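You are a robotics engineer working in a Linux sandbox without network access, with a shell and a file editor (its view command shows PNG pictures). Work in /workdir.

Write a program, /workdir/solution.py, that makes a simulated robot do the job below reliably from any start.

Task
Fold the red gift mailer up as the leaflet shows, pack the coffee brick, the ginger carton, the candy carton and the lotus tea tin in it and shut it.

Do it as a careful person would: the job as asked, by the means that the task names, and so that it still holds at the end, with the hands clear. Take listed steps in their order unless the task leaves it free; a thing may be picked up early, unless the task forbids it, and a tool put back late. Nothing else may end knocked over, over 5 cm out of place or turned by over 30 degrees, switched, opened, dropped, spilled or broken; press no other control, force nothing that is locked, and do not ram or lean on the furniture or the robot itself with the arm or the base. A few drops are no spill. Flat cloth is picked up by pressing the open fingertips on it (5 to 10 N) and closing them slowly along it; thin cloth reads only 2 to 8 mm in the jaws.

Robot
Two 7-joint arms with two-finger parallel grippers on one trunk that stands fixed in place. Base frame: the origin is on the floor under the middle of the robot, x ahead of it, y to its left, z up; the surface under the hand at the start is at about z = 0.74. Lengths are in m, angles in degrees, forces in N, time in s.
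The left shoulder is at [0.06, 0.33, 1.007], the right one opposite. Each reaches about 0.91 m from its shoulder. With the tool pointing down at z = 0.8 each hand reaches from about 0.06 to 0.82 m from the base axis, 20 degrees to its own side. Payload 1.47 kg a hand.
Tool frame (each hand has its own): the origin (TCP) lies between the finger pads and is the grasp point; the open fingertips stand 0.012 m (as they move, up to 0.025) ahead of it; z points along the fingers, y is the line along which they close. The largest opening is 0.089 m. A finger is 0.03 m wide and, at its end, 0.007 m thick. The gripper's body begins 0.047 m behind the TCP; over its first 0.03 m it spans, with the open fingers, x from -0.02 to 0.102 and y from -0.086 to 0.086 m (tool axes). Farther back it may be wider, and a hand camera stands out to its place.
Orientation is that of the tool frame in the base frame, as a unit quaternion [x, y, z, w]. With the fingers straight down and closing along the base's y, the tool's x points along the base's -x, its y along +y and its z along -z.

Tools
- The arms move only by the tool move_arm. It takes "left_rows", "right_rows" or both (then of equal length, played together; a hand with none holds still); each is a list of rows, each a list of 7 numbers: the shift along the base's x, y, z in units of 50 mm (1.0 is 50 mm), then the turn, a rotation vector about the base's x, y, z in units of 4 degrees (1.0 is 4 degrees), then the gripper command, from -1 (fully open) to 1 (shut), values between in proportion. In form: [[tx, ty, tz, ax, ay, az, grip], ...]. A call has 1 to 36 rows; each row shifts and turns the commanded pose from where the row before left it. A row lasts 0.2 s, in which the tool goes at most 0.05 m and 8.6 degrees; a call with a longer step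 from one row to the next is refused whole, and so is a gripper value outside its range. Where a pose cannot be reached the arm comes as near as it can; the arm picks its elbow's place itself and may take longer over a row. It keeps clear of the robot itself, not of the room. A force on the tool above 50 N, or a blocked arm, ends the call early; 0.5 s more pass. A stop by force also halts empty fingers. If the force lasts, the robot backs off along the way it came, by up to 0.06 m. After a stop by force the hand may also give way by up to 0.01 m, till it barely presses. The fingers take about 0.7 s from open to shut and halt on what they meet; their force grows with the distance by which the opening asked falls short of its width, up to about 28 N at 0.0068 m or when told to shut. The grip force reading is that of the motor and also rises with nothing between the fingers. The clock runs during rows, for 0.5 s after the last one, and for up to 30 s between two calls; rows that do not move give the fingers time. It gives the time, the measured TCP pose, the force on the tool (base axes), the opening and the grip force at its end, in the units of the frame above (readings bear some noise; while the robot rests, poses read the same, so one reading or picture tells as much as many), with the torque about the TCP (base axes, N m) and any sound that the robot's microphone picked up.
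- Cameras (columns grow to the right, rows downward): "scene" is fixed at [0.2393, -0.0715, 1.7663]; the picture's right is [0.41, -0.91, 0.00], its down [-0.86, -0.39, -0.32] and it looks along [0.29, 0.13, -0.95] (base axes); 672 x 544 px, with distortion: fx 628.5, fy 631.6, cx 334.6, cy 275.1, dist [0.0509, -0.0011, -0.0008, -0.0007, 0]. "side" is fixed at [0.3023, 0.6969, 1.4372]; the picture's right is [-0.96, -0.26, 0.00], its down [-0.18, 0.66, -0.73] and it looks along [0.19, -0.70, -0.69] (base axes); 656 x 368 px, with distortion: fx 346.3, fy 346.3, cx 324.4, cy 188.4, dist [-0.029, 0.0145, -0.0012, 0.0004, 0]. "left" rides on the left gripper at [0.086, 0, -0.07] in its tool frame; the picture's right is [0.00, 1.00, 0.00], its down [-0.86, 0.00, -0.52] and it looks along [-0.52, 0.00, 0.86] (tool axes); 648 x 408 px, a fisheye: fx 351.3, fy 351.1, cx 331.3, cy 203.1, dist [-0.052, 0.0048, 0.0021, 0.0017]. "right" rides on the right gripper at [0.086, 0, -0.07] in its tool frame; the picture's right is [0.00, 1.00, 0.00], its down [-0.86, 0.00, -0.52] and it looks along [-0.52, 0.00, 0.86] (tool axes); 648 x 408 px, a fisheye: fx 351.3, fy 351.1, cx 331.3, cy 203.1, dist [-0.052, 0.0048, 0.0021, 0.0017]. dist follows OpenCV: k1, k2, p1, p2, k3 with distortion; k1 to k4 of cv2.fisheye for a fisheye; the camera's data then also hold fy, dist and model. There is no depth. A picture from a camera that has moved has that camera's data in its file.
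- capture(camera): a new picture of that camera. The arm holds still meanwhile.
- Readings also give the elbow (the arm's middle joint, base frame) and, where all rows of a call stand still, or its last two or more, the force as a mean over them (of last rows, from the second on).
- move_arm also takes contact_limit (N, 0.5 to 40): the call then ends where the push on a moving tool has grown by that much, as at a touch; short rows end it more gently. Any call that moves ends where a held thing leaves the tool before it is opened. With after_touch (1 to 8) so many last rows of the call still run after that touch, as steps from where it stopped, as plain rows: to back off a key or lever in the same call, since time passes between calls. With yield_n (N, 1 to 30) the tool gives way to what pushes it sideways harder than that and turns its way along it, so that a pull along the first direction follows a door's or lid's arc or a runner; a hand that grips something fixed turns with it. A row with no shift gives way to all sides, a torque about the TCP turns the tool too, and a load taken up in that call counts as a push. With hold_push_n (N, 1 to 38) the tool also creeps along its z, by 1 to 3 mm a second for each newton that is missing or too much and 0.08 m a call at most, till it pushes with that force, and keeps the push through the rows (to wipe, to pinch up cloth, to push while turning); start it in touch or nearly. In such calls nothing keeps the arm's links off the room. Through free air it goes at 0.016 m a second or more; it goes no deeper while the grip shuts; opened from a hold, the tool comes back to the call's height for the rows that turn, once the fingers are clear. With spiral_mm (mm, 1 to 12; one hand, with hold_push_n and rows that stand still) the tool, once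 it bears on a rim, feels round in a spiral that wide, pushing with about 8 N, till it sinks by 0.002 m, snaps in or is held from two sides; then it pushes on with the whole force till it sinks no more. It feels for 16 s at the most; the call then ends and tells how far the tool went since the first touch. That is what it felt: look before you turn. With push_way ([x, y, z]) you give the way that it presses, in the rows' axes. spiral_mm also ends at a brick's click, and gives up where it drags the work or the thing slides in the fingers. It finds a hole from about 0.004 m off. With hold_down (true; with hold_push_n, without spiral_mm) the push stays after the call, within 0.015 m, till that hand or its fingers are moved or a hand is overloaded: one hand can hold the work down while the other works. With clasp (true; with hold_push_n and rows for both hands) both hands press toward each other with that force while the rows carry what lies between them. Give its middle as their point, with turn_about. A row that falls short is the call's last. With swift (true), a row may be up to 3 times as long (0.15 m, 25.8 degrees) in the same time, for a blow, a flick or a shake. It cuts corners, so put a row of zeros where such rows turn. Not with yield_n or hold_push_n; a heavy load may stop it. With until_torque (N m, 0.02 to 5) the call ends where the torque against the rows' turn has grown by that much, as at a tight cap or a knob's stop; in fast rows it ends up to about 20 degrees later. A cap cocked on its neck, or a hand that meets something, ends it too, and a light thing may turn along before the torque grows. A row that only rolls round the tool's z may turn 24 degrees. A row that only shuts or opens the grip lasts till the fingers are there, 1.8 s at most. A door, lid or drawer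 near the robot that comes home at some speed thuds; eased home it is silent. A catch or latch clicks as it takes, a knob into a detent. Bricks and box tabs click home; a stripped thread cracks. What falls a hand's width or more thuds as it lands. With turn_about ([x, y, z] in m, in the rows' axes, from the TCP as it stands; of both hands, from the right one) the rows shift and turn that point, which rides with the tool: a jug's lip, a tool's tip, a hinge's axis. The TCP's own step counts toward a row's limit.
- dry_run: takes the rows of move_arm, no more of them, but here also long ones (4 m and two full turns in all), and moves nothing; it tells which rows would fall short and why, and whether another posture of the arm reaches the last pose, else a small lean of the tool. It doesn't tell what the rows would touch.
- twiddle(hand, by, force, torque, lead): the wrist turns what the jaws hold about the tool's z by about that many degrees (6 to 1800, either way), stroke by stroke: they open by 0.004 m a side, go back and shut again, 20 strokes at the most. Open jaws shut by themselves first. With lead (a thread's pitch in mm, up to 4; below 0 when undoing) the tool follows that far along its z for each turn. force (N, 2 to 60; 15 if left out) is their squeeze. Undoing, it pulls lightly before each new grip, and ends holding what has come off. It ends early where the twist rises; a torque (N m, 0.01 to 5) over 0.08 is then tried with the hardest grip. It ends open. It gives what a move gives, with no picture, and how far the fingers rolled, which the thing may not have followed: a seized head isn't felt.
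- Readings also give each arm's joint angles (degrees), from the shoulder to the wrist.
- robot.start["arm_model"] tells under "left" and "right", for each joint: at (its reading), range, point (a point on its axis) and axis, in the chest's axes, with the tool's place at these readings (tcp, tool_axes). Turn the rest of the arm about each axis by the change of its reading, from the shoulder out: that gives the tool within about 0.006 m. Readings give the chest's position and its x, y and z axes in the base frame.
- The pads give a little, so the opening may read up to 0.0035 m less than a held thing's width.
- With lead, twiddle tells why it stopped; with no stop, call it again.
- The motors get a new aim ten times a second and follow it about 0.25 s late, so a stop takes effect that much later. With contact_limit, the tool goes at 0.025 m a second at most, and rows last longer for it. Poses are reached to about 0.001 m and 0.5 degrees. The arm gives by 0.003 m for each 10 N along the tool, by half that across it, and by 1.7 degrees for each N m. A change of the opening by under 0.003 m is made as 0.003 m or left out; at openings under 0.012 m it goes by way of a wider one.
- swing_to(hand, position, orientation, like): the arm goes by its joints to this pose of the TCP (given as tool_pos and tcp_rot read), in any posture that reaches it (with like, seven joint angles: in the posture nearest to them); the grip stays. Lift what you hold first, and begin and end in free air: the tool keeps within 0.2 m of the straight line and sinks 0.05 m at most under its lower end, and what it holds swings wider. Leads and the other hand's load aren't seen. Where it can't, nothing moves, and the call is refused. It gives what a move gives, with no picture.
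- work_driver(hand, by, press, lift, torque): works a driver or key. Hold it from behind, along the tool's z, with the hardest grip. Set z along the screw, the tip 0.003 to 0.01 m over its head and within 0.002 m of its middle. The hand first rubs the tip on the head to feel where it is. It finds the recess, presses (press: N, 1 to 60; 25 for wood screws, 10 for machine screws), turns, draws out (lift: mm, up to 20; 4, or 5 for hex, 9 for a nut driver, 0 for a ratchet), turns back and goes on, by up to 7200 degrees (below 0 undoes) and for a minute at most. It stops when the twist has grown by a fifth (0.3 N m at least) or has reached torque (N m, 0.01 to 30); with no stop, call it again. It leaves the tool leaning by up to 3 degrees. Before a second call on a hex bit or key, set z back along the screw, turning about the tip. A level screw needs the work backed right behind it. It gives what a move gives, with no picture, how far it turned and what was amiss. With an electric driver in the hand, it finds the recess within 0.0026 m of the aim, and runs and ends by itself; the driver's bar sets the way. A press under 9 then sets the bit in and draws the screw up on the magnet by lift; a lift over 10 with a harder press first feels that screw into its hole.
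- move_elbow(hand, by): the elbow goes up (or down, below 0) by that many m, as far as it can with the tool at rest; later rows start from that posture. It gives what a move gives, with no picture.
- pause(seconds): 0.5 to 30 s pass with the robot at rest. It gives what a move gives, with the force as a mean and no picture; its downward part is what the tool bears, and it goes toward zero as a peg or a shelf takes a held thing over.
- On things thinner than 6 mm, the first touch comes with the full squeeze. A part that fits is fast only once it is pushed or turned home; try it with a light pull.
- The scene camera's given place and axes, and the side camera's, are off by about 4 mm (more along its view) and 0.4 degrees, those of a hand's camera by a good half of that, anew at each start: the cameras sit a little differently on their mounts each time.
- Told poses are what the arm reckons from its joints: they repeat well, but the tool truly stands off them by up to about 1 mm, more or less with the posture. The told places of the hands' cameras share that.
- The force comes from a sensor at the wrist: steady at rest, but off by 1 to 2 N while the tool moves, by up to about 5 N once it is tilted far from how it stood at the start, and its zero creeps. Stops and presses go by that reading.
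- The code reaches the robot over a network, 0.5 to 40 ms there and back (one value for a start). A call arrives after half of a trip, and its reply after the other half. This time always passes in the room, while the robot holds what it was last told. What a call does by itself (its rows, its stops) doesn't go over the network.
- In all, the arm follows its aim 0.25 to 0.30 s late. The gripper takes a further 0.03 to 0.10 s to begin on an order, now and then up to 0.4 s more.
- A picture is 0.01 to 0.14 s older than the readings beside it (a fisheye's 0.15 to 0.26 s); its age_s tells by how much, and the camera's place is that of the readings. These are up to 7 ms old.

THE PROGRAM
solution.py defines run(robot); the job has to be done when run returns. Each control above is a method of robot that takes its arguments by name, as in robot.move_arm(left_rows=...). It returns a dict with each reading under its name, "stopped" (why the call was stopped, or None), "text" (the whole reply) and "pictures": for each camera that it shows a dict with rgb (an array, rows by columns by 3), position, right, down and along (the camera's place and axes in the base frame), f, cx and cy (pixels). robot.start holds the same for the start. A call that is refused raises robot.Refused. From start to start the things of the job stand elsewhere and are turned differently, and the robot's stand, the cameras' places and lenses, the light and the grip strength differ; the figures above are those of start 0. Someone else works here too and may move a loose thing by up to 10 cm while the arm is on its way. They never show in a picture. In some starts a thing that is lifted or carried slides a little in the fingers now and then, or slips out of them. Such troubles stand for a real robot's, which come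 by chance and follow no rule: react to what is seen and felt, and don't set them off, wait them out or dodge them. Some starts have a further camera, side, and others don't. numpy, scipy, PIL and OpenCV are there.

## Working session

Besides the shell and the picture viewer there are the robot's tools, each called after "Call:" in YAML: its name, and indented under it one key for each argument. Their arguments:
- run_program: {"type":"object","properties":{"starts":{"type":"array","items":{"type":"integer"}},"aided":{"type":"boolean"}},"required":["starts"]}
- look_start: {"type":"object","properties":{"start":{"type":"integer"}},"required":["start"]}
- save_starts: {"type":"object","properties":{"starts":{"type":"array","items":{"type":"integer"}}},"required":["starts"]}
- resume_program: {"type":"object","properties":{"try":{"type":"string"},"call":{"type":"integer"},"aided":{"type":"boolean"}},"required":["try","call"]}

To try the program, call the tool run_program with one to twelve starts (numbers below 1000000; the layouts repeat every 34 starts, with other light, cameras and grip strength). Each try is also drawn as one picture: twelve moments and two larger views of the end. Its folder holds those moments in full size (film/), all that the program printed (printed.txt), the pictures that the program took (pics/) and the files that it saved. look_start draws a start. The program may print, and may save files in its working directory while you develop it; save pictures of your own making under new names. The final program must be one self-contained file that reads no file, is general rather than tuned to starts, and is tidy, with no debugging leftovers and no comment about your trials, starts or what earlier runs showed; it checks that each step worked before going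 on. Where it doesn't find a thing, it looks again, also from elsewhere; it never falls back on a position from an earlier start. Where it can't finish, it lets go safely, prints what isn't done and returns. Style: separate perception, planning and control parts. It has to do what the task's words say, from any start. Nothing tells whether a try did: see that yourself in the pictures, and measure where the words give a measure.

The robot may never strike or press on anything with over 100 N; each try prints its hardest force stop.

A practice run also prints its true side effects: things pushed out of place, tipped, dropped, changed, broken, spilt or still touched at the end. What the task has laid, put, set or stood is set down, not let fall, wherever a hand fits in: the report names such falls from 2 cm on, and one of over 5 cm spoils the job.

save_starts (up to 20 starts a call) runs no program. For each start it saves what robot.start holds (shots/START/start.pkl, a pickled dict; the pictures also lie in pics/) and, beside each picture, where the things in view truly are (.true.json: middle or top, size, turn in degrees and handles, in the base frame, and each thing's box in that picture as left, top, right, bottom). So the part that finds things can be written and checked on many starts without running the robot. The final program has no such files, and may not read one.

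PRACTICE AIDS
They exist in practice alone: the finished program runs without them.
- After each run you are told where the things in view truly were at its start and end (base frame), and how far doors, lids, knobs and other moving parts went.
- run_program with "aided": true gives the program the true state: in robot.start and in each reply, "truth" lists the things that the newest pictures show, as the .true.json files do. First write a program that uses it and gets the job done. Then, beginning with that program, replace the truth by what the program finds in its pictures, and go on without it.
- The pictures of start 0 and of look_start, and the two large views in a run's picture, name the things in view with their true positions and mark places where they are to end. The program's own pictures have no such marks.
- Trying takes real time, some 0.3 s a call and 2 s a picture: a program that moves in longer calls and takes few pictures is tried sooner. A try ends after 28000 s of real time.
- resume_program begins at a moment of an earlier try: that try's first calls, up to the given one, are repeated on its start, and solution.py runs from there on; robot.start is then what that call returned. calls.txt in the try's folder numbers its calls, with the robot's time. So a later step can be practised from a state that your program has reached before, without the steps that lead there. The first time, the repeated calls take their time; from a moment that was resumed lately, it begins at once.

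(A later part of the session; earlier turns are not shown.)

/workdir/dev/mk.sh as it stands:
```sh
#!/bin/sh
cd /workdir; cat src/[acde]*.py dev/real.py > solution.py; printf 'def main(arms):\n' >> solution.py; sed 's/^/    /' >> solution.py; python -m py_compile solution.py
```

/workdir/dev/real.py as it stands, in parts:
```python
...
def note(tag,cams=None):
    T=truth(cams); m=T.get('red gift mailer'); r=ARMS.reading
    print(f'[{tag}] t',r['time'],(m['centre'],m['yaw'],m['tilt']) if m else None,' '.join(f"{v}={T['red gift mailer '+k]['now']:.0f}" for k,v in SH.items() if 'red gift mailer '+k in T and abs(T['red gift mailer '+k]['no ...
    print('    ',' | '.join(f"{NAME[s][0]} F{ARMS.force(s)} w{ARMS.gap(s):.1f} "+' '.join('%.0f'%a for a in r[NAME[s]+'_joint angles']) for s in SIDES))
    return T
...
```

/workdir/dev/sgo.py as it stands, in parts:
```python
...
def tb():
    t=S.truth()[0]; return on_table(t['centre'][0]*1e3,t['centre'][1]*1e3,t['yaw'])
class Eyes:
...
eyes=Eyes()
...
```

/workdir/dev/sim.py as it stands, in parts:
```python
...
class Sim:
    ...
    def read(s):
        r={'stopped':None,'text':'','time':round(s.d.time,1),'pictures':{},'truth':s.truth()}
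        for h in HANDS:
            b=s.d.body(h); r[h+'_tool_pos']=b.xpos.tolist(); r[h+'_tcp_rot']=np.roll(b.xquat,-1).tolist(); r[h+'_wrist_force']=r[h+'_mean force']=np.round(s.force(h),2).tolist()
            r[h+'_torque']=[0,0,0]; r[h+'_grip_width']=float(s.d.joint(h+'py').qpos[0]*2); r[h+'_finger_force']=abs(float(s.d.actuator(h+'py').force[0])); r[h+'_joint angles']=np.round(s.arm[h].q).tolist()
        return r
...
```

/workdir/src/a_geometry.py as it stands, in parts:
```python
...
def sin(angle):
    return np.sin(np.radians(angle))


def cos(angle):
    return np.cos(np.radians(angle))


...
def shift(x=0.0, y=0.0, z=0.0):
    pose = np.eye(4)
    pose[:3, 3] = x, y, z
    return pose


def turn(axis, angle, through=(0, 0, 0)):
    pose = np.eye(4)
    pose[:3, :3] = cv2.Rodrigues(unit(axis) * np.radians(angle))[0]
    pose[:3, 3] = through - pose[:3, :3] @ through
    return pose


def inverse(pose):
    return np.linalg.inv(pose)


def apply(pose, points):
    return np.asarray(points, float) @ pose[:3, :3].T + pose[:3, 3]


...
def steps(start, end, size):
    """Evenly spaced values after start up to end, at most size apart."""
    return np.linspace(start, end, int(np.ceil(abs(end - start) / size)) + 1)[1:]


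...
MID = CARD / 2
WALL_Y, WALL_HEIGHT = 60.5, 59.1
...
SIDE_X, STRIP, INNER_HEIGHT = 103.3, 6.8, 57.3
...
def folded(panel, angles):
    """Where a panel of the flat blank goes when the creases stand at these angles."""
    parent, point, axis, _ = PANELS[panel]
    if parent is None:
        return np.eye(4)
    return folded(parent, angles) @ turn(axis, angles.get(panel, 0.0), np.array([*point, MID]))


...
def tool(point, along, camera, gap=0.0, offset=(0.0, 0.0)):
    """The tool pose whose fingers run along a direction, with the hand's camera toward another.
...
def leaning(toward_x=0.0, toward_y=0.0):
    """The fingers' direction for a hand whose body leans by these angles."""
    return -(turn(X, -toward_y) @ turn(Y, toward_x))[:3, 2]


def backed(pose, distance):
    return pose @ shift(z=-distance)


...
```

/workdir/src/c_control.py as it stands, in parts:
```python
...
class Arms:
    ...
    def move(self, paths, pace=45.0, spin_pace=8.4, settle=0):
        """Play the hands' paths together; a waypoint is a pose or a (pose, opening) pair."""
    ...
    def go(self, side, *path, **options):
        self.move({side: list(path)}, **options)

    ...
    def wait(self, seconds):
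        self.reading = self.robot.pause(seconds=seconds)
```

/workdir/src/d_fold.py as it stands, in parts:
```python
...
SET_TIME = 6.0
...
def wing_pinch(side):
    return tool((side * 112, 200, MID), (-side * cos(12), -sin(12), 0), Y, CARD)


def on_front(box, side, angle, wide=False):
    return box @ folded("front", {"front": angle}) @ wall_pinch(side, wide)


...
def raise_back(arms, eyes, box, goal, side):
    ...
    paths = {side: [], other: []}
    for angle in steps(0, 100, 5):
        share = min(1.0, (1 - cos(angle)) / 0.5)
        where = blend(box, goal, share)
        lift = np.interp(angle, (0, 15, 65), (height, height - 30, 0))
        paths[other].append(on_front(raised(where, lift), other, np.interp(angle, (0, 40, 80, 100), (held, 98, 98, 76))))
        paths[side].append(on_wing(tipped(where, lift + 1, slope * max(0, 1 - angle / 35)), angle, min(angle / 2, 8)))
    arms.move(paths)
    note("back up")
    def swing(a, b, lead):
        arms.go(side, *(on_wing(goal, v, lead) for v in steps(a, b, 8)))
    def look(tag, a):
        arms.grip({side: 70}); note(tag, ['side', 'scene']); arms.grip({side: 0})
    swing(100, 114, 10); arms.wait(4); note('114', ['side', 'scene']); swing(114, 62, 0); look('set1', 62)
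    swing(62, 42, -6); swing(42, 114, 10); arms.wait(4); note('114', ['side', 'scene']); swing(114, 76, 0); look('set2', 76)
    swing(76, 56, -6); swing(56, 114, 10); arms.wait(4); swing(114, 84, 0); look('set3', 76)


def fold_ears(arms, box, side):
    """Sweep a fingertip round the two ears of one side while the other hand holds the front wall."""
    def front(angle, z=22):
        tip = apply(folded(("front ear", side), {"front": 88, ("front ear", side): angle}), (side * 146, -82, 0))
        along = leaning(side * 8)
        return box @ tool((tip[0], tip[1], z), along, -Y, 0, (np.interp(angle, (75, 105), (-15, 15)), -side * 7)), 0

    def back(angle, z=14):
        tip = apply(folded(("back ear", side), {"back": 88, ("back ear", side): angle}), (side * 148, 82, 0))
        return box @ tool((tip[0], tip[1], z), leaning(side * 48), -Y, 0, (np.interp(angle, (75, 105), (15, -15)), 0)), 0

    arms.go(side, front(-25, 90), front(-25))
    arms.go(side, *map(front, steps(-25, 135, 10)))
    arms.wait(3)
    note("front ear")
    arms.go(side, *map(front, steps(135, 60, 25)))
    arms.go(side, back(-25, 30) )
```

```bash
cd /workdir; cat dev/sim.py; cat dev/sgo.py; cat dev/arm.py; cat /tmp/s1.py; ls /tmp/*.pkl; ls runs | tail -8
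```

```text
"""Own rough model: floating hands + elastoplastic mailer, from measured figures. For designing moves only."""
import numpy as np, mujoco, cv2, copy, pickle
from scipy.spatial.transform import Rotation as Rot
from scipy.spatial import ConvexHull
TH=2.7
from arm import Arm
def rect(x0,x1,y0,y1): return [(x0,y0),(x1,y0),(x1,y1),(x0,y1)]
def mir(p,sx,sy=1): return [(x*sx,y*sy) for x,y in p]
EAR=[(100,64),(154,64),(156.5,66),(156.5,101),(131,114.5),(100,117)]
WING=[(91.8,122),(103,124),(118,137),(132,156),(142,172),(142,212),(91.8,230)]
P={'base':(None,None,None,[rect(-103.3,103.3,-60.5,60.5)],0),
 'front wall':('base',(0,-60.5),(-1,0),[rect(-100,100,-119,-60.5)],200),
 'back wall':('base',(0,60.5),(1,0),[rect(-100,100,60.5,119.6)],200),
 'lid':('back wall',(0,119.6),(1,0),[rect(-91.8,91.8,119.6,237.2)],184),
 'tuck flap':('lid',(0,237.2),(1,0),[[(-87,237.2),(87,237.2),(87,269),(82,283),(67,289.5),(-67,289.5),(-82,283),(-87,269)]],174)}
for n,s in(('right',1),('left',-1)):
    P[n+' outer wall']=('base',(103.3*s,0),(0,-s),[mir(rect(103.3,162.4,-61.5,61.5),s)],121)
    P[n+' wall top']=(n+' outer wall',(162.4*s,0),(0,-s),[mir(rect(162.4,169.2,-57.5,57.5),s)],115)
    P[n+' inner wall']=(n+' wall top',(169.2*s,0),(0,-s),[mir([(169.2,-57.5),(226.4,-54.5),(226.4,54.5),(169.2,57.5)],s)],115)
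    P[n+' front ear']=('front wall',(100*s,-90),(0,-s),[mir(EAR,s,-1)],53)
    P[n+' back ear']=('back wall',(100*s,90),(0,-s),[mir(EAR,s,1)],53)
    P[n+' lid wing']=('lid',(91.8*s,177),(0,-s),[mir(WING,s)],108)
def tl(w): return (np.sqrt(55**2-(w/2-9)**2)-29.65)
def f(*a): return ' '.join('%.6g'%v for v in a)
def box(name,x0,x1,y0,y1,z0,z1,extra=''):
    return f'<geom name="{name}" type="box" pos="{f((x0+x1)/2e3,(y0+y1)/2e3,(z0+z1)/2e3)}" size="{f(abs(x1-x0)/2e3,abs(y1-y0)/2e3,abs(z1-z0)/2e3)}" {extra}/>'
GOODS={'coffee brick':(78,48,26),'ginger carton':(70,44,24),'candy carton':(74,40,22),'lotus tea tin':(50,50,26)}
def build(c,yaw,goods):
    meshes=[]
    def body(n):
        par,piv,ax,polys,wd=P[n]
        s=f'<body name="{n}"'+(f' pos="{f(c[0],c[1],0.74+TH/2e3)}" euler="0 0 {yaw}"><freejoint/>' if par is None else '>')
        if par: s+=f'<joint name="{n}" pos="{f(piv[0]/1e3,piv[1]/1e3,0)}" axis="{f(*ax,0)}" stiffness="{1.05*wd/1e3/np.radians(12.5):.4f}" damping="{wd/1e3*0.02:.5f}" armature="2e-5" frictionloss="{wd/1e3*0.01:.5f}" range="-100 {130 if "top" in n else 175}"/>'
        for i,p in enumerate(polys):
            p=np.array(p,float); col='density="225" rgba=".8 .2 .2 1"' if len(p)==4 else 'density="130" rgba=".9 .3 .25 1"'
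            if len(p)==4:
                k=1.5*('inner' in n); s+=box(f'{n}#{i}',p[:,0].min(),p[:,0].max(),p[:,1].min()+k,p[:,1].max()-k,-TH/2,TH/2,col)
            else:
                sx=np.sign(p[1,0]); sy=np.sign(p[0,1])
                if 'ear' in n: bs=[(100,156.5,64,101),(100,131,64,115.5)]; es=[((156.5,101),(131,114.5),20)]
                elif 'wing' in n: bs=[(91.8,142,172,212),(91.8,132,156,215),(91.8,118,137,220),(91.8,103,124,226)]; es=[((103,124),(118,137),12),((118,137),(132,156),15),((132,156),(142,172),15),((142,212),(100,227),15)]
                else: bs=[(-87,87,237.2,272),(-72,72,237.2,289.5)]; es=[((87,272),(72,289.5),15),((-72,289.5),(-87,272),15)]; sx=1
                for j,(x0,x1,y0,y1) in enumerate(bs): s+=box(f'{n}#{j}',x0*sx,x1*sx,y0*sy,y1*sy,-TH/2+.01*j,TH/2-.01*j,col)
                for j,(a,b,w) in enumerate(es):
                    a=np.array(a,float);b=np.array(b,float);v=b-a;L=np.linalg.norm(v);v/=L;c_=((a+b)/2+np.array([-v[1],v[0]])*w/2)*[sx,sy]; v=v*[sx,sy]
                    s+=f'<geom name="{n}#e{j}" type="box" pos="{f(*c_/1e3,0)}" size="{f(L/2e3,w/2e3,TH/2e3-1e-4)}" euler="0 0 {np.degrees(np.arctan2(v[1],v[0]))}" density="40" rgba=".9 .3 .25 1"/>'
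        for k in P:
            if P[k][0]==n: s+=body(k)
        return s+'</body>'
    B=body('base')
    meshes.append('<mesh name="palm" vertex="'+f(*[v/1e3 for x0,x1,y,z in((-20,26,48,-47),(-23,29,52,-55),(-37,37,42,-150)) for x in(x0,x1) for s in(-1,1) for v in(x,s*y,z)])+'"/>')
    H='';A='';E=''
    for h,y in(('left',.25),('right',-.25)):
        ct='contype="%d" conaffinity="%d" rgba="%s"'%((2,1,'.25 .25 .35 1') if h=='left' else (4,1,'.25 .35 .25 1'))
        cw=ct.split('rgba')[0]+'rgba=".9 .9 .9 1"'
        H+=f'<body name="{h}_t" mocap="true" pos="0.42 {y} 1.02" quat="0 0 1 0"/><body name="{h}" pos="0.42 {y} 1.02" quat="0 0 1 0" gravcomp="1"><freejoint/><inertial pos="0 0 0" mass="1" diaginertia=".01 .01 .01"/>'
        H+=f'<geom name="{h} palm" type="mesh" mesh="palm" {cw}/>'+box(h+' aux',-55,-30,-20,20,-122,-82,ct)+box(h+' cam',70,103,-16,16,-97,-63,ct)+box(h+' stalk',33,75,-5,5,-120,-92,ct)+box(h+' wrist',-40,40,-40,40,-300,-150,cw)
        for s,t in((1,'p'),(-1,'m')):
            for k,(a,b_) in (('ik',(15,5)),('ok1',(6,6)),('ok2',(6,6))): H+=f'<geom name="{h} {k}{t}" type="box" size="{a/1e3} {b_/1e3} .03" pos="0 0 -.07" euler="5 0 0" {ct}/>'
        for s,t in((1,'p'),(-1,'m')):
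            H+=f'<body name="{h}{t}" gravcomp="1"><inertial pos="0 0 0" mass=".1" diaginertia="1e-4 1e-4 1e-4"/><joint name="{h}{t}y" type="slide" axis="0 {s} 0" damping="30" armature=".2"/><joint name="{h}{t}z" type="slide" axis="0 0 1" damping="200" armature="1"/>'
            H+=box(f'{h} pad{t}',-15,15,0,4.4*s,-37,0,ct+' condim="4" friction="0.4 0.003 0"')+box(f'{h} back{t}',-15,15,2*s,7*s,-37,-1.5,ct)+box(f'{h} rib{t}',-8,8,7*s,13*s,-40,-9,ct)+box(f'{h} piv{t}',-14,14,4*s,17*s,-53,-38,ct)+box(f'{h} fb{t}',-11,11,14*s,32*s,-67,-52,ct)+'</body>'
            A+=f'<position name="{h}{t}y" joint="{h}{t}y" kp="8000" forcerange="-28 28"/><position name="{h}{t}z" joint="{h}{t}z" kp="100000"/>'
        H+='</body>'
        E+=f'<weld body1="{h}_t" body2="{h}" solref="0.034 1" solimp="0.6 0.6 0.001" torquescale="2.5"/><joint joint1="{h}py" joint2="{h}my" solref="0.003 1"/>'
    G=''
    for (n,d),(x,y,a) in zip(GOODS.items(),goods):
        g=f'type="cylinder" size="{f(.025,.013)}"' if 'tin' in n else f'type="box" size="{f(*np.array(d)/2e3)}"'
        G+=f'<body name="{n}" pos="{f(x,y,0.74+d[2]/2e3)}" euler="0 0 {a}"><freejoint/><geom name="{n}" {g} mass=".05" friction=".7" rgba=".9 .8 .2 1"/></body>'
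    X=''.join(f'<exclude body1="{a}" body2="{b}"/>' for n in('left','right') for a,b in((n+' outer wall',n+' inner wall'),))
    return f'''<mujoco><option timestep="0.001" integrator="implicitfast" cone="elliptic" impratio="10"><flag midphase="disable"/></option>
<default><geom friction="0.4" solref="0.005 1" solimp="0.99 0.9995 0.0004"/></default><asset>{''.join(meshes)}</asset>
<worldbody><geom name="table" type="plane" size="2 2 .1" pos="0 0 0.74"/>{B}{H}{G}</worldbody><contact>{X}</contact><equality>{E}</equality><actuator>{A}</actuator></mujoco>'''
SH={'front wall':'F','back wall':'B','lid':'L','tuck flap':'T','right outer wall':'Ro','right wall top':'Rt','right inner wall':'Ri','left outer wall':'Lo','left wall top':'Lt','left inner wall':'Li','right front ear':'rf','left front ear':'lf','right back ear':'rb','left back ear':'lb','right lid wing':'rw','left lid wing':'lw'}
HANDS=('left','right')
class Sim:
    class Refused(Exception): pass
    def __init__(s,c=(0.45,0),yaw=-90,goods=((.4,.42,0),(.55,.42,0),(.4,-.42,0),(.55,-.42,0)),angles={}):
        s.m=m=mujoco.MjModel.from_xml_string(build(c,yaw,goods)); s.d=d=mujoco.MjData(m)
        s.ja=np.array([m.joint(n).qposadr[0] for n in SH]); s.held=set(); s.lock={}; s.frames=[]; s.touch={}; s.near=1.; s.verbose=True
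        for n,k in SH.items():
            if k in angles: d.qpos[m.joint(n).qposadr[0]]=m.qpos_spring[m.joint(n).qposadr[0]]=np.radians(angles[k])
        s.ji=[m.joint(n).id for n in SH]; s.My=np.array([1.05e-3*P[n][4] for n in SH]); p=np.degrees(m.qpos_spring[s.ja])
        s.hi=p/0.57+12.5; s.lo=p-12.5; s.e=s.hi-p; s.arm={h:Arm(h) for h in HANDS}
        s.p={h:d.mocap_pos[i].copy() for i,h in enumerate(HANDS)}; s.R={h:Rot.from_quat([0,1,0,0]) for h in HANDS}; s.w={h:88.8 for h in HANDS}; s.g={h:-1 for h in HANDS}
        for h in HANDS:
            for t in 'pm': d.joint(h+t+'y').qpos=.0444; d.joint(h+t+'z').qpos=tl(88.8)/1e3
            s.fingers(h)
        s.hg={h:[i for i in range(m.ngeom) if m.geom(i).name.startswith(h+' ') and '#' not in m.geom(i).name] for h in HANDS}
        s.run(0.1); s.start=s.read()
    def fingers(s,h):
        w=float(np.clip(s.d.joint(h+'py').qpos[0]*2e3,0,89)); z=tl(w)
        for sg,t in((1,'p'),(-1,'m')):
            s.d.actuator(h+t+'y').ctrl=s.w[h]/2e3; s.d.actuator(h+t+'z').ctrl=z/1e3
            el=np.array([np.interp(w,[0,44.5,89],[47,67,81]),np.interp(w,[0,44.5,89],[-42,-50,-66])])
            for k,a,b in(('ik',(20,-75.9),(w/2+11,z-46)),('ok1',(35,-90.9),el),('ok2',el,(w/2+26,z-61))):
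                a=np.array(a,float);b=np.array(b,float);g=s.m.geom(f'{h} {k}{t}');v=b-a
                g.pos=[0,sg*(a+b)[0]/2e3,(a+b)[1]/2e3]; g.size[2]=np.linalg.norm(v)/2e3+.004; an=-np.arctan2(sg*v[0],v[1]); g.quat=[np.cos(an/2),np.sin(an/2),0,0]; s.m.geom_rbound[g.id]=.06; s.m.geom_aabb[g.id,3:]=g.size
    def run(s,T,mv={}):
        n=int(round(T/0.01)); m,d=s.m,s.d; Y=np.radians(18)
        for i in range(n):
            for j,h in enumerate(HANDS):
                if h in mv:
                    dp,dr=mv[h]; s.p[h]=s.p[h]+dp/n; s.R[h]=Rot.from_rotvec(dr/n)*s.R[h]
                    d.mocap_pos[j]=s.p[h]; d.mocap_quat[j]=np.roll(s.R[h].as_quat(),1)
                s.w[h]+=np.clip((1-s.g[h])*44.4-(7 if s.g[h]>=1 else 0)*(d.joint(h+'py').qpos[0]>.0003)-s.w[h],-1.3,1.3); s.fingers(h)
            mujoco.mj_step(m,d,10)
            q=d.qpos[s.ja]; s.crease(0.01)
            for n_ in HANDS:   # tab catch
                k=[list(SH).index(n_+x) for x in(' outer wall',' wall top',' inner wall')]; a=q[k]
                tipx=103.3+59.1*np.cos(a[0])+6.8*np.cos(a[0]+a[1])+57.2*np.cos(a.sum())
                if n_ not in s.lock and a.sum()>4.4 and tipx>94.5 and a[0]>1.45: s.lock[n_]=k
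            for k in s.lock.values(): m.qpos_spring[s.ja[k]]=np.pi/2; m.jnt_stiffness[[m.joint(list(SH)[i]).id for i in k]]=3
            if i%5==0: s.contacts()
    def crease(s,dt):
        m=s.m; q=np.degrees(s.d.qpos[s.ja]); p=np.degrees(m.qpos_spring[s.ja]); up=q>s.hi; dn=q<s.lo
        p=p+0.57*np.where(up,q-s.hi,0)+0.57*np.where(dn,q-s.lo,0); s.e=np.maximum(s.e,abs(q-p))
        t=0.61*(q-7.7); rl=(t>p)&(q>12.5); p=p+np.where(rl,(t-p)*(1-np.exp(-dt/4)),0)
        s.hi=np.where(up,q,np.where(dn,p+12.5,s.hi)); s.lo=np.where(dn,q,np.where(up|rl,p-12.5,s.lo))
        m.qpos_spring[s.ja]=np.radians(p); m.jnt_stiffness[s.ji]=s.My/np.radians(s.e)
    def contacts(s):
        m,d=s.m,s.d; F=np.zeros(6); acc={}
        for i in range(d.ncon):
            a,b=(m.geom(int(g)).name for g in d.contact[i].geom)
            ha,hb=(n.split()[0] in HANDS and '#' not in n for n in(a,b))
            if ha!=hb:
                if hb: a,b=b,a
                mujoco.mj_contactForce(m,d,i,F); k=(a,SH.get(b.split('#')[0],b.split('#')[0])); acc[k]=acc.get(k,0)+F[0]
        for k,v in acc.items(): s.touch[k]=max(s.touch.get(k,0),v)
    def force(s,h):
        m,d=s.m,s.d; F=np.zeros(6); T=np.zeros(3)
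        for i in range(d.ncon):
            c=d.contact[i]; a,b=(int(g) in s.hg[h] for g in c.geom)
            if a!=b: mujoco.mj_contactForce(m,d,i,F); T+=c.frame.reshape(3,3).T@F[:3]*(1 if b else -1)
        return T
    def truth(s):
        d=s.d; b=d.body('base'); R=b.xmat.reshape(3,3)
        T=[{'name':'red gift mailer','centre':np.round(b.xpos,4).tolist(),'yaw':round(float(np.degrees(np.arctan2(R[1,0],R[0,0]))),1),'tilt':round(float(np.degrees(np.arccos(min(1,R[2,2])))))}]
        for n in GOODS:
            b=d.body(n); R=b.xmat.reshape(3,3); T.append({'name':n,'centre':np.round(b.xpos,4).tolist(),'yaw':round(float(np.degrees(np.arctan2(R[1,0],R[0,0]))),1),'tilt':round(float(np.degrees(np.arccos(min(1,R[2,2])))))})
        return T+[{'name':'red gift mailer '+n,'now':float(np.degrees(d.qpos[a]))} for n,a in zip(SH,s.ja)]
    def read(s):
        r={'stopped':None,'text':'','time':round(s.d.time,1),'pictures':{},'truth':s.truth()}
        for h in HANDS:
            b=s.d.body(h); r[h+'_tool_pos']=b.xpos.tolist(); r[h+'_tcp_rot']=np.roll(b.xquat,-1).tolist(); r[h+'_wrist_force']=r[h+'_mean force']=np.round(s.force(h),2).tolist()
            r[h+'_torque']=[0,0,0]; r[h+'_grip_width']=float(s.d.joint(h+'py').qpos[0]*2); r[h+'_finger_force']=abs(float(s.d.actuator(h+'py').force[0])); r[h+'_joint angles']=np.round(s.arm[h].q).tolist()
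        return r
    def gap(s):
        pts={}
        for h in HANDS:
            g=[i for i in s.hg[h] if s.m.geom_type[i]==6]+[]; pts[h]=(s.d.geom_xpos[g],s.d.geom_xmat[g].reshape(-1,3,3),s.m.geom_size[g])
            b=s.d.body(h); R=b.xmat.reshape(3,3); pts[h]=tuple(np.concatenate([a,[v]]) for a,v in zip(pts[h],(b.xpos+R@[.003,0,-.1],R,[.03,.052,.052])))
        U=np.array([(x,y,z) for x in(-1,0,1) for y in(-1,0,1) for z in(-1,-.5,0,.5,1)])
        for a,b in(HANDS,HANDS[::-1]):
            c,R,z=pts[a]; V=(np.einsum('gij,gkj->gki',R,U[None]*z[:,None])+c[:,None]).reshape(-1,3); c,R,z=pts[b]
            D=np.abs(np.einsum('gji,gkj->gki',R,V[None]-c[:,None]))-z[:,None]; s.near=min(s.near,float(np.linalg.norm(np.maximum(D,0),axis=2).min()))
    def move_arm(s,left_rows=None,right_rows=None,hold_push_n=None,push_way=None,**kw):
        rows={h:r for h,r in(('left',left_rows),('right',right_rows)) if r}
        for h in rows:
            if h in s.held: s.held.discard(h); s.p[h]=s.d.body(h).xpos.copy()
            if hold_push_n: s.held.add(h)
        for i in range(len(next(iter(rows.values())))):
            mv={}
            for h,r in rows.items():
                r=np.array(r[i]); mv[h]=(r[:3]*0.05,np.radians(r[3:6]*4)); s.g[h]=r[6]
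                if hold_push_n:
                    way=np.array(push_way,float) if push_way is not None else s.R[h].apply([0,0,1])
                    mv[h]=(mv[h][0]+way*np.clip((hold_push_n+s.force(h)@way)*0.0002,-.002,.002),mv[h][1])
            s.run(0.2,mv); s.gap()
            for h in rows: s.arm[h].track(s.p[h],s.R[h].as_matrix())
        s.run(0.3); return s.read()
    def pause(s,seconds):
        s.run(0.2); s.crease(seconds); s.run(0.2); return s.read()
    def swing_to(s,hand,position,orientation,like=None):
        s.run(1.0,{hand:(np.array(position)-s.p[hand],(Rot.from_quat(orientation)*s.R[hand].inv()).as_rotvec())}); s.run(.3); return s.read()
    def capture(s,camera): return {'truth':s.truth(),'pictures':{}}
    def note(s,tag='',snap=True):
        T=s.truth(); print(f'[{tag}]',T[0]['centre'],T[0]['yaw'],T[0]['tilt'],' '.join(f"{SH[t['name'][16:]]}={t['now']:.0f}" for t in T[5:] if abs(t['now'])>1.5),'lock' ,list(s.lock),'gap %.0f'%(s.near*1e3))
        if s.touch: print('      ',', '.join(f'{a[0]}.{a.split()[1]}-{b}:{v:.1f}' for (a,b),v in sorted(s.touch.items()) if v>0.05))
        print('      ',' | '.join(s.arm[h].report() for h in HANDS))
        s.touch={}; s.near=.1
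        if snap: s.frames.append((tag,s.polys()))
    def polys(s):
        m,d=s.m,s.d; out=[]
        for i in range(1,m.ngeom):
            if m.geom_type[i]==7: k=m.geom_dataid[i]; V=m.mesh_vert[m.mesh_vertadr[k]:m.mesh_vertadr[k]+m.mesh_vertnum[k]]
            elif m.geom_type[i]==5: V=np.array([(.025*np.cos(a),.025*np.sin(a),z) for a in np.arange(12)*np.pi/6 for z in(-.013,.013)])
            else: V=np.array([(x,y,z) for x in(-1,1) for y in(-1,1) for z in(-1,1)])*m.geom_size[i]
            out.append((V@d.geom_xmat[i].reshape(3,3).T+d.geom_xpos[i],m.geom_rgba[i,:3].copy()))
        return out
    def sheet(s,path,views=((25,25),(90,3)),centre=(0.47,0,0.83),scale=900,cols=4,size=(460,330)):
        ims=[np.vstack([draw(p,az,el,centre,scale,size,tag) for az,el in views]) for tag,p in s.frames]
        ims+=[ims[0]*0]*(-len(ims)%cols)
        cv2.imwrite(path,np.vstack([np.hstack(ims[i:i+cols]) for i in range(0,len(ims),cols)])[...,::-1])
    def save(s,path): pickle.dump((s.d.qpos.copy(),s.m.qpos_spring.copy(),s.m.jnt_stiffness.copy(),s.p,s.R,s.w,s.g,s.lock,s.hi,s.lo,s.e,s.arm),open(path,'wb'))
    def load(s,path):
        s.d.qpos[:],s.m.qpos_spring[:],s.m.jnt_stiffness[:],s.p,s.R,s.w,s.g,s.lock,s.hi,s.lo,s.e,s.arm=pickle.load(open(path,'rb')); s.d.qvel[:]=0
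        s.run(0.1,{h:(np.zeros(3),np.zeros(3)) for h in HANDS}); s.start=s.read(); return s
def draw(polys,az,el,c,scale,size,tag):
    """az 0: seen from the robot, az 90: seen from the robot's right."""
    W,Hh=size; a,e=np.radians(az),np.radians(el)
    fw=np.array([np.cos(a)*np.cos(e),np.sin(a)*np.cos(e),-np.sin(e)]); r=np.array([np.sin(a),-np.cos(a),0]); dn=np.cross(fw,r)
    im=np.full((Hh,W,3),(215,195,160),np.uint8); Z=np.full((Hh,W),9.,np.float32); ID=np.zeros((Hh,W),np.int32); U,V_=np.meshgrid(np.arange(W),np.arange(Hh)); k=0
    for V,col in polys:
        Q=(V-c)@np.array([r,dn,fw]).T*[scale,scale,1]+[W/2,Hh/2,0]; hull=ConvexHull(V); seen={}
        for t,eq in zip(hull.simplices,hull.equations):
            if eq[:3]@fw>-1e-3: continue
            key=tuple(np.round(eq[:3],2)); k+=key not in seen; seen.setdefault(key,k)
            q=Q[t]; x0,y0=np.maximum(np.floor(q[:,:2].min(0)).astype(int),0); x1,y1=np.minimum(np.ceil(q[:,:2].max(0)).astype(int)+1,[W,Hh])
            if x1<=x0 or y1<=y0: continue
            A=np.c_[q[:,:2],np.ones(3)]
            if abs(np.linalg.det(A))<1e-6: continue
            Bc=np.stack([U[y0:y1,x0:x1],V_[y0:y1,x0:x1],np.ones((y1-y0,x1-x0))],-1)@np.linalg.inv(A); z=Bc@q[:,2]
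            mk=(Bc>=-1e-6).all(-1)&(z<Z[y0:y1,x0:x1]); Z[y0:y1,x0:x1][mk]=z[mk]; ID[y0:y1,x0:x1][mk]=seen[key]
            im[y0:y1,x0:x1][mk]=np.clip(col*255*(0.75+0.3*eq[:3]@np.array([-.4,-.3,.85])),0,255)
    ed=np.zeros_like(ID,bool); ed[1:]|=ID[1:]!=ID[:-1]; ed[:,1:]|=ID[:,1:]!=ID[:,:-1]; im[ed]=im[ed]//2
    cv2.putText(im,str(tag),(4,16),0,0.55,(0,0,200),1); im[:,0]=0; return im
import sys,time,glob; sys.path.insert(0,'dev')
import sim
G={}
exec(''.join(open(f).read() for f in sorted(glob.glob('src/[acde]*.py'))),G); globals().update({k:v for k,v in G.items() if k[0]!='_'})
def start(state=None,**kw):
    global S,arms
    S=sim.Sim(**kw)
    if state: S.load(f'/tmp/{state}.pkl')
    G['note']=S.note; arms=Arms(S); return arms
def tb():
    t=S.truth()[0]; return on_table(t['centre'][0]*1e3,t['centre'][1]*1e3,t['yaw'])
class Eyes:
    def slope(s,box,height,held): return [t['now'] for t in S.truth() if t['name'].endswith('front wall')][0]-held
eyes=Eyes()
def save(n): S.save(f'/tmp/{n}.pkl')
view=dict(views=((0,10),(90,5)),centre=(0.47,0,0.85),size=(400,280),scale=750,cols=5)
try: exec(sys.argv[1])
except Trouble as e: print('TROUBLE',e); S.note('trouble')
S.sheet('view/a.png',**view)
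import numpy as np,pickle
from scipy.spatial.transform import Rotation as Rot
S=pickle.load(open('/workdir/shots/0/start.pkl','rb'))['arm_model']
def rod(a,t):
    K=np.array([[0,-a[2],a[1]],[a[2],0,-a[0]],[-a[1],a[0],0]]); return np.eye(3)+np.sin(t)*K+(1-np.cos(t))*K@K
class Arm:
    def __init__(s,h):
        A=S[h]; s.h=h; s.at=np.array(A['at']); s.q=s.at.copy(); s.rg=np.array(A['range']); s.pt=np.array(A['point'])+[0,0,1.007]; s.ax=np.array(A['axis']); s.ax/=np.linalg.norm(s.ax,axis=1)[:,None]
        s.tcp=np.array(A['tcp'])+[0,0,1.007]; s.R0=Rot.from_matrix(np.array(A['tool_axes']).T).as_matrix(); s.reset()
    def reset(s): s.mn=s.q.copy(); s.mx=s.q.copy(); s.err=0; s.low=9
    def fk(s,q):
        R=np.eye(3); t=np.zeros(3); P=[];A=[]
        for i in range(7):
            p=R@s.pt[i]+t; a=R@s.ax[i]; P.append(p); A.append(a); Q=rod(a,np.radians(q[i]-s.at[i])); R=Q@R; t=Q@(t-p)+p
        return R@s.tcp+t,R@s.R0,np.array(P),np.array(A)
    def track(s,p,R,n=5):
        for k in range(n):
            t,Q,P,A=s.fk(s.q); e=np.r_[p-t,0.2*Rot.from_matrix(R@Q.T).as_rotvec()]; J=np.r_[np.cross(A,t-P).T,0.2*A.T]
            u=(s.q-s.rg.mean(1))/(np.ptp(s.rg,axis=1)/2); g=-u**5*0.6; g[2]-=np.radians(s.q[2])*0.05; g[4]-=np.radians(s.q[4])*0.02
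            Ji=J.T@np.linalg.inv(J@J.T+1e-5*np.eye(6)); dq=Ji@e+np.clip((np.eye(7)-Ji@J)@g,-.02,.02)*(k<3)
            s.q=np.clip(s.q+np.degrees(np.clip(dq,-.3,.3)),*s.rg.T)
        t,Q,P,A=s.fk(s.q); s.err=max(s.err,np.linalg.norm(np.r_[p-t,0.2*Rot.from_matrix(R@Q.T).as_rotvec()])); s.mn=np.minimum(s.mn,s.q); s.mx=np.maximum(s.mx,s.q); s.low=min(s.low,P[3:,2].min()-0.74); s.P=P
    def report(s):
        r=s.h[0].upper()+' '+' '.join(f'{a:.0f}..{b:.0f}' if b-a>1 else f'{a:.0f}' for a,b in zip(s.mn,s.mx))+(f' SHORT {s.err*1e3:.0f}' if s.err>.002 else '')+(f' low {s.low*1e3:.0f}' if s.low<.12 else ''); s.reset(); return r
start(c=(0.43,0),angles=dict(rf=14)); box=tb(); arms.roll(LEFT,-170)
arms.go(LEFT,(box@tool((-45,-86,40),leaning(-20),Y),0)); arms.go(LEFT,box@tool((-45,-86,5),leaning(-20),Y),pace=10); arms.press(LEFT,16)
arms.go(RIGHT,box@tool((165,-86,50),leaning(14),-Y,60,(0,-30)))
pinch_ear(arms,box,RIGHT); raise_front(arms,box,RIGHT); save('front'); S.frames=[]; raise_back(arms,eyes,box,on_table(510,0,-90),RIGHT); save('back')
/tmp/back.pkl
/tmp/front.pkl
/tmp/last.pkl
024_start0
025_start0
026_start0
027_start0
028_start0
029_start0
030_start0
031_start0
```

View /workdir/start0/pics/000_scene.png

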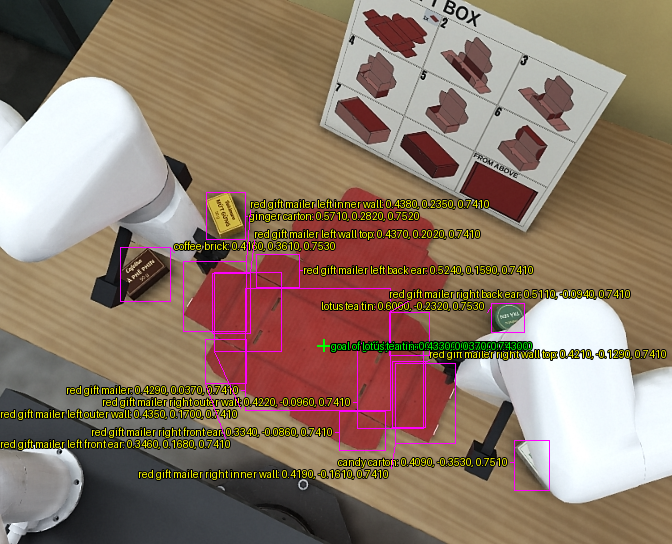

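```bash
cd /workdir; python - <<'EOF'
s=open('src/d_fold.py').read()
i=s.index('    note("back up")')
s=s[:i]+'''    note("back up")


def set_back(arms, eyes, box, side):
    """Bend the back wall well past upright so that it stays up, then lean the lid back out of the way."""
    def on_wing(angle, lead):
        return box @ folded("lid", {"back": angle, "lid": lead}) @ wing_pinch(side)

    other = -side
    arms.go(side, on_wing(106, 9), on_wing(112, 10))
    arms.grip({other: 24})
    clear = backed(on_front(box, other, 76), 50)
    arms.go(other, clear, shift(*box[:3, :3] @ (other * 190, 0, 70)) @ backed(on_front(box, other, 82, True), 50))
    arms.go(side, *(on_wing(a, 12) for a in steps(112, 150, 6)))
    arms.wait(SET_TIME)
    note("back over")
    arms.go(side, *(on_wing(a, np.interp(a, (90, 140), (4, 12))) for a in steps(150, 86, 8)))
    box = eyes.box(box)
    take_front(arms, box, other)
    arms.go(side, *(on_wing(90, lead) for lead in steps(4, -32, 8)), on_wing(86, -20), on_wing(84, -10))
    arms.grip({side: 40})
    arms.go(side, backed(on_wing(84, -10), 70))
    note("released")
    return box


HELD = 87.0


def take_front(arms, box, side):
    """Pinch the standing front wall from above."""
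    grip = on_front(box, side, HELD - 3, True)
    arms.go(side, (backed(grip, 55), 45))
    arms.go(side, grip, pace=25)
    arms.grip({side: 0})
    arms.go(side, on_front(box, side, HELD, True))


def leave_front(arms, box, side):
    arms.grip({side: 30})
    arms.go(side, backed(on_front(box, side, HELD, True), 60))


def fold_ears(arms, box, side):
    """Sweep a fingertip round the two ears of one side while the other hand holds the front wall."""
    def back(angle, z=14):
        tip = apply(folded(("back ear", side), {"back": 84, ("back ear", side): angle}), (side * 146, 76, 0))
        return box @ tool((tip[0], tip[1], z), leaning(side * 48), -Y, 0, (np.interp(angle, (60, 110), (15, -15)), 0)), 0

    def front(angle, z=20):
        tip = apply(folded(("front ear", side), {"front": HELD, ("front ear", side): angle}), (side * 146, -80, 0))
        return box @ tool((tip[0], tip[1], z), leaning(side * 12), -Y, 0, (np.interp(angle, (60, 110), (-15, 15)), -side * 7)), 0

    def outside(waypoint, x, z):
        return shift(*box[:3, :3] @ (side * x, 0, z)) @ waypoint[0], 0

    arms.go(side, outside(back(-25), 70, 70), outside(back(-25), 10, 10), back(-25))
    arms.go(side, *map(back, steps(-25, 140, 10)))
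    arms.wait(3)
    note("back ear")
    arms.go(side, *map(back, steps(140, 60, 20)), outside(back(60), 60, 60), outside(front(-35), 30, 70), front(-35))
    arms.go(side, *map(front, steps(-35, 140, 10)))
    arms.wait(3)
    note("front ear")
    arms.go(side, *map(front, steps(140, 70, 20)), front(70, 90))
    note("ears")


def roll_side(arms, box, side):
    """Raise a side wall, roll it over the ears and squeeze it until its tabs click into the floor."""
    def finger(x, z, lean, gap=0.0, y=-25.0):
        """The finger nearer the mailer's middle, placed by its tip's outer edge."""
        return box @ tool((side * x, y, z), leaning(side * lean), -Y, gap, (0, -side * (gap / 2 + 7))), gap

    def under(angle):
        reach = np.interp(angle, (10, 50), (100, 102))
        return finger(SIDE_X + reach * cos(angle), reach * sin(angle), np.interp(angle, (20, 90), (50, 15)))

    def over(angle):
        gap = np.interp(angle, (10, 70), (0, 44))
        return finger(SIDE_X - 4 - 43 * sin(angle), 62 + 43 * cos(angle), np.interp(angle, (0, 70), (15, 0)), gap, -18)

    def straddle(z, gap):
        return box @ tool((side * (SIDE_X + MID + 1), -18, z), -Z, -Y, gap, (0, side * gap / 2)), gap

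    other = -side
    holding = on_front(box, other, HELD, True)
    tilt = [box @ turn(X, -a, np.array([0, WALL_Y, 0])) @ inverse(box) @ holding for a in (0, 6, 12, 18)]
    arms.move({other: tilt[1:], side: [finger(260, 90, 35), finger(255, 25, 50)]})
    arms.go(side, finger(245, 15, 50), finger(208, 15, 50), pace=20)
    note("under")
    arms.move({other: tilt[::-1], side: [under(a) for a in (14, 20, 26, 32)]})
    note("lifted")
    arms.go(side, *map(under, steps(32, 90, 8)))
    note("upright")
    arms.go(side, *map(over, steps(0, 90, 10)))
    note("over")
    arms.go(side, straddle(58, 44), straddle(24, 42), pace=10)
    note("down")
    arms.go(side, *(straddle(22, gap) for gap in steps(42, 14, 4)), straddle(22, 7), settle=3)
    note("squeezed")
    arms.go(side, straddle(22, 22), settle=1)
    arms.go(side, straddle(100, 22))
    note("rolled")
'''
open('src/d_fold.py','w').write(s)
s=open('dev/sgo.py').read()
s=s.replace("eyes=Eyes()","    def box(s,b): return tb()\neyes=Eyes()")
open('dev/sgo.py','w').write(s)
s=open('dev/real.py').read()
s=s.replace("eyes=Eyes()","    def box(s,b): return tb()\neyes=Eyes()")
open('dev/real.py','w').write(s)
EOF
time python dev/sgo.py "
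start('front'); box=on_table(430,0,-90); goal=on_table(510,0,-90); raise_back(arms,eyes,box,goal,RIGHT); S.frames=[]; box=set_back(arms,eyes,goal,RIGHT); save('back'); fold_ears(arms,box,RIGHT); save('ears'); roll_side(arms,box,RIGHT)
view.update(centre=(0.5,-0.05,0.83))"
```

```text
[at wing] [0.4246, 0.0001, 0.9275] -89.9 23 F=37 B=-2 rf=3 lock [] gap 151
       l.padm-F:28.2, l.padp-F:28.1
       L -111..-19 -77..-62 63..109 76..149 43..82 33..125 82..109 | R 98..131 -96..-61 -109..-77 74..142 -57..12 58..79 -140..17 low 97
[back up] [0.5086, 0.0003, 0.7418] -90.2 0 F=77 B=97 L=11 rf=3 lock [] gap 100
       l.padm-F:30.7, l.padp-F:27.9, r.padm-rw:28.1, r.padp-rw:29.4
       L -82..-19 -71..-37 63..100 109..140 41..80 56..85 83..109 | R 105..132 -93..-84 -109..-98 82..129 -5..12 31..69 -114..0 low 102
[back over] [0.5082, 0.0005, 0.7413] -89.9 0 F=70 B=142 L=22 rf=-5 rb=-5 lb=-5 lock [] gap 100
       l.padm-F:29.1, l.padp-F:27.0, r.padm-rw:27.2, r.padp-rw:34.4, r.ribm-rf:3.4
       L -60..-54 -71..-32 55..97 129..146 53..80 57..61 53..88 | R 81..105 -110..-85 -126..-103 129..145 -43..-5 22..31 -161..-114 low 67
[released] [0.5062, 0.0015, 0.7414] -90.2 0 F=87 B=79 L=-4 rf=3 lock [] gap 100
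       l.padm-F:29.4, l.padp-F:27.9, r.padm-rw:28.0, r.padp-rw:33.7, r.ribm-rf:0.6
       L -80..-48 -41..-7 55..114 132..146 42..78 29..61 53..87 | R 81..125 -110..-80 -126..-103 99..145 -43..6 23..56 -161..-72 low 89
[back ear] [0.5067, 0.0023, 0.7414] -89.9 0 F=87 B=78 L=-4 rf=3 rb=139 lock [] gap 100
       l.padm-F:28.6, l.padp-F:28.1, r.backp-rb:2.0, r.padp-rb:1.2
       L -77 -41 105 132 78 53 66 | R 112..120 -95..-81 -107..-92 96..126 -64..1 36..67 -153..-84
[front ear] [0.5062, 0.0022, 0.7414] -90.1 0 F=87 B=79 L=-4 rf=147 rb=78 lock [] gap 65
       l.padm-F:28.2, l.padp-F:28.7, r.backp-rb:1.2, r.backp-rf:1.6, r.padp-rb:1.1, r.ribp-rf:2.3
       L -77 -41 105 132 78 53 66 | R 102..137 -91..-59 -107..-80 119..144 -76..-53 36..65 -149..-107
[ears] [0.5063, 0.0018, 0.7414] -90.1 0 F=87 B=79 L=-4 rf=83 rb=78 lock [] gap 70
       l.padm-F:28.4, l.padp-F:27.9, r.backp-rf:0.9, r.ribp-rf:0.8
       L -77 -41 105 132 78 53 66 | R 124..137 -74..-68 -97..-87 119..127 -76..-65 63..68 -113..-107
[under] [0.5111, 0.0161, 0.7636] -91.4 13 F=92 B=77 L=-5 Ro=6 Rt=4 Ri=4 rf=83 rb=78 lock [] gap 100
       l.padm-F:29.2, l.padp-F:28.0, r.backp-Ri:23.2
       L -91..-77 -57..-41 98..105 113..132 74..79 53..90 66..73 | R 87..124 -95..-68 -105..-87 126..133 -65..-55 50..68 -158..-113
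[lifted] [0.5072, 0.0093, 0.7429] -89.5 1 F=87 B=79 L=-4 Ro=17 Rt=19 Ri=28 rf=84 rb=78 lock [] gap 100
       l.padm-F:30.3, l.padp-F:28.9, r.backp-Ri:25.3, r.ribp-Ri:5.3
       L -91..-72 -63..-57 94..98 113..132 74..91 73..92 64..73 | R 93..96 -93..-86 -105..-98 132..134 -58..-57 49 -154..-145
[upright] [0.5071, 0.0079, 0.7422] -89.7 0 F=87 B=78 L=-4 Ro=78 Rt=15 Ri=22 rf=88 rb=86 lock [] gap 100
       l.padm-F:27.6, l.padp-F:28.4, r.backp-Ri:2.5, r.ribp-Ri:1.5
       L -72 -63 95 132 91 73 64 | R 96..124 -86..-63 -98..-88 125..134 -60..-58 50..63 -145..-115
[over] [0.5069, 0.0076, 0.7419] -89.7 0 F=87 B=81 L=-4 Ro=91 Rt=64 Ri=28 rf=90 rb=94 lock [] gap 8
       l.padm-F:27.7, l.padp-F:28.4, r.backp-Ri:2.3, r.padm-Ri:3.0, r.padp-Ri:2.9
       L -72 -63 95 132 91 73 64 | R 124..151 -70..-62 -93..-88 109..125 -72..-60 63..81 -115..-102
[down] [0.5051, 0.0075, 0.7417] -89.3 0 F=91 B=79 L=-4 Ro=46 Rt=41 Ri=16 rf=87 rb=78 lock [] gap 13
       l.padm-F:28.2, l.padp-F:29.4, r.backp-rf:0.2, r.padm-Ri:10.7, r.ribp-rf:41.8
       L -72 -63 95 132 91 73 64 | R 132..151 -71..-68 -95..-91 109..121 -76..-72 76..81 -109..-102
[squeezed] [0.5044, 0.0126, 0.7426] -90.0 1 F=87 B=79 L=-4 Ro=54 Rt=39 Ri=17 rf=85 rb=79 lock [] gap 96
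       l.padm-F:30.0, l.padp-F:29.6, r.ikp-Ri:47.3, r.padm-Ro:3.2, r.padm-Rt:50.5, r.palm-Ri:62.7, r.ribp-rf:45.9
       L -72 -63 95 132 91 73 64 | R 134..137 -72..-71 -95 119..121 -76 76..77 -108..-106
[rolled] [0.5064, 0.007, 0.7419] -90.0 0 F=87 B=79 L=-4 Ro=48 Rt=41 Ri=16 rf=84 rb=78 lock [] gap 88
       l.padm-F:29.9, l.padp-F:28.0, r.ikp-Ri:11.1, r.padm-Rt:37.3, r.palm-Ri:38.4, r.ribp-rf:0.1
       L -72 -63 95 132 91 73 64 | R 133..137 -72..-66 -95..-86 118..120 -76..-67 77..82 -109..-106
real	0m9.782s
user	0m9.780s
sys	0m0.104s
```

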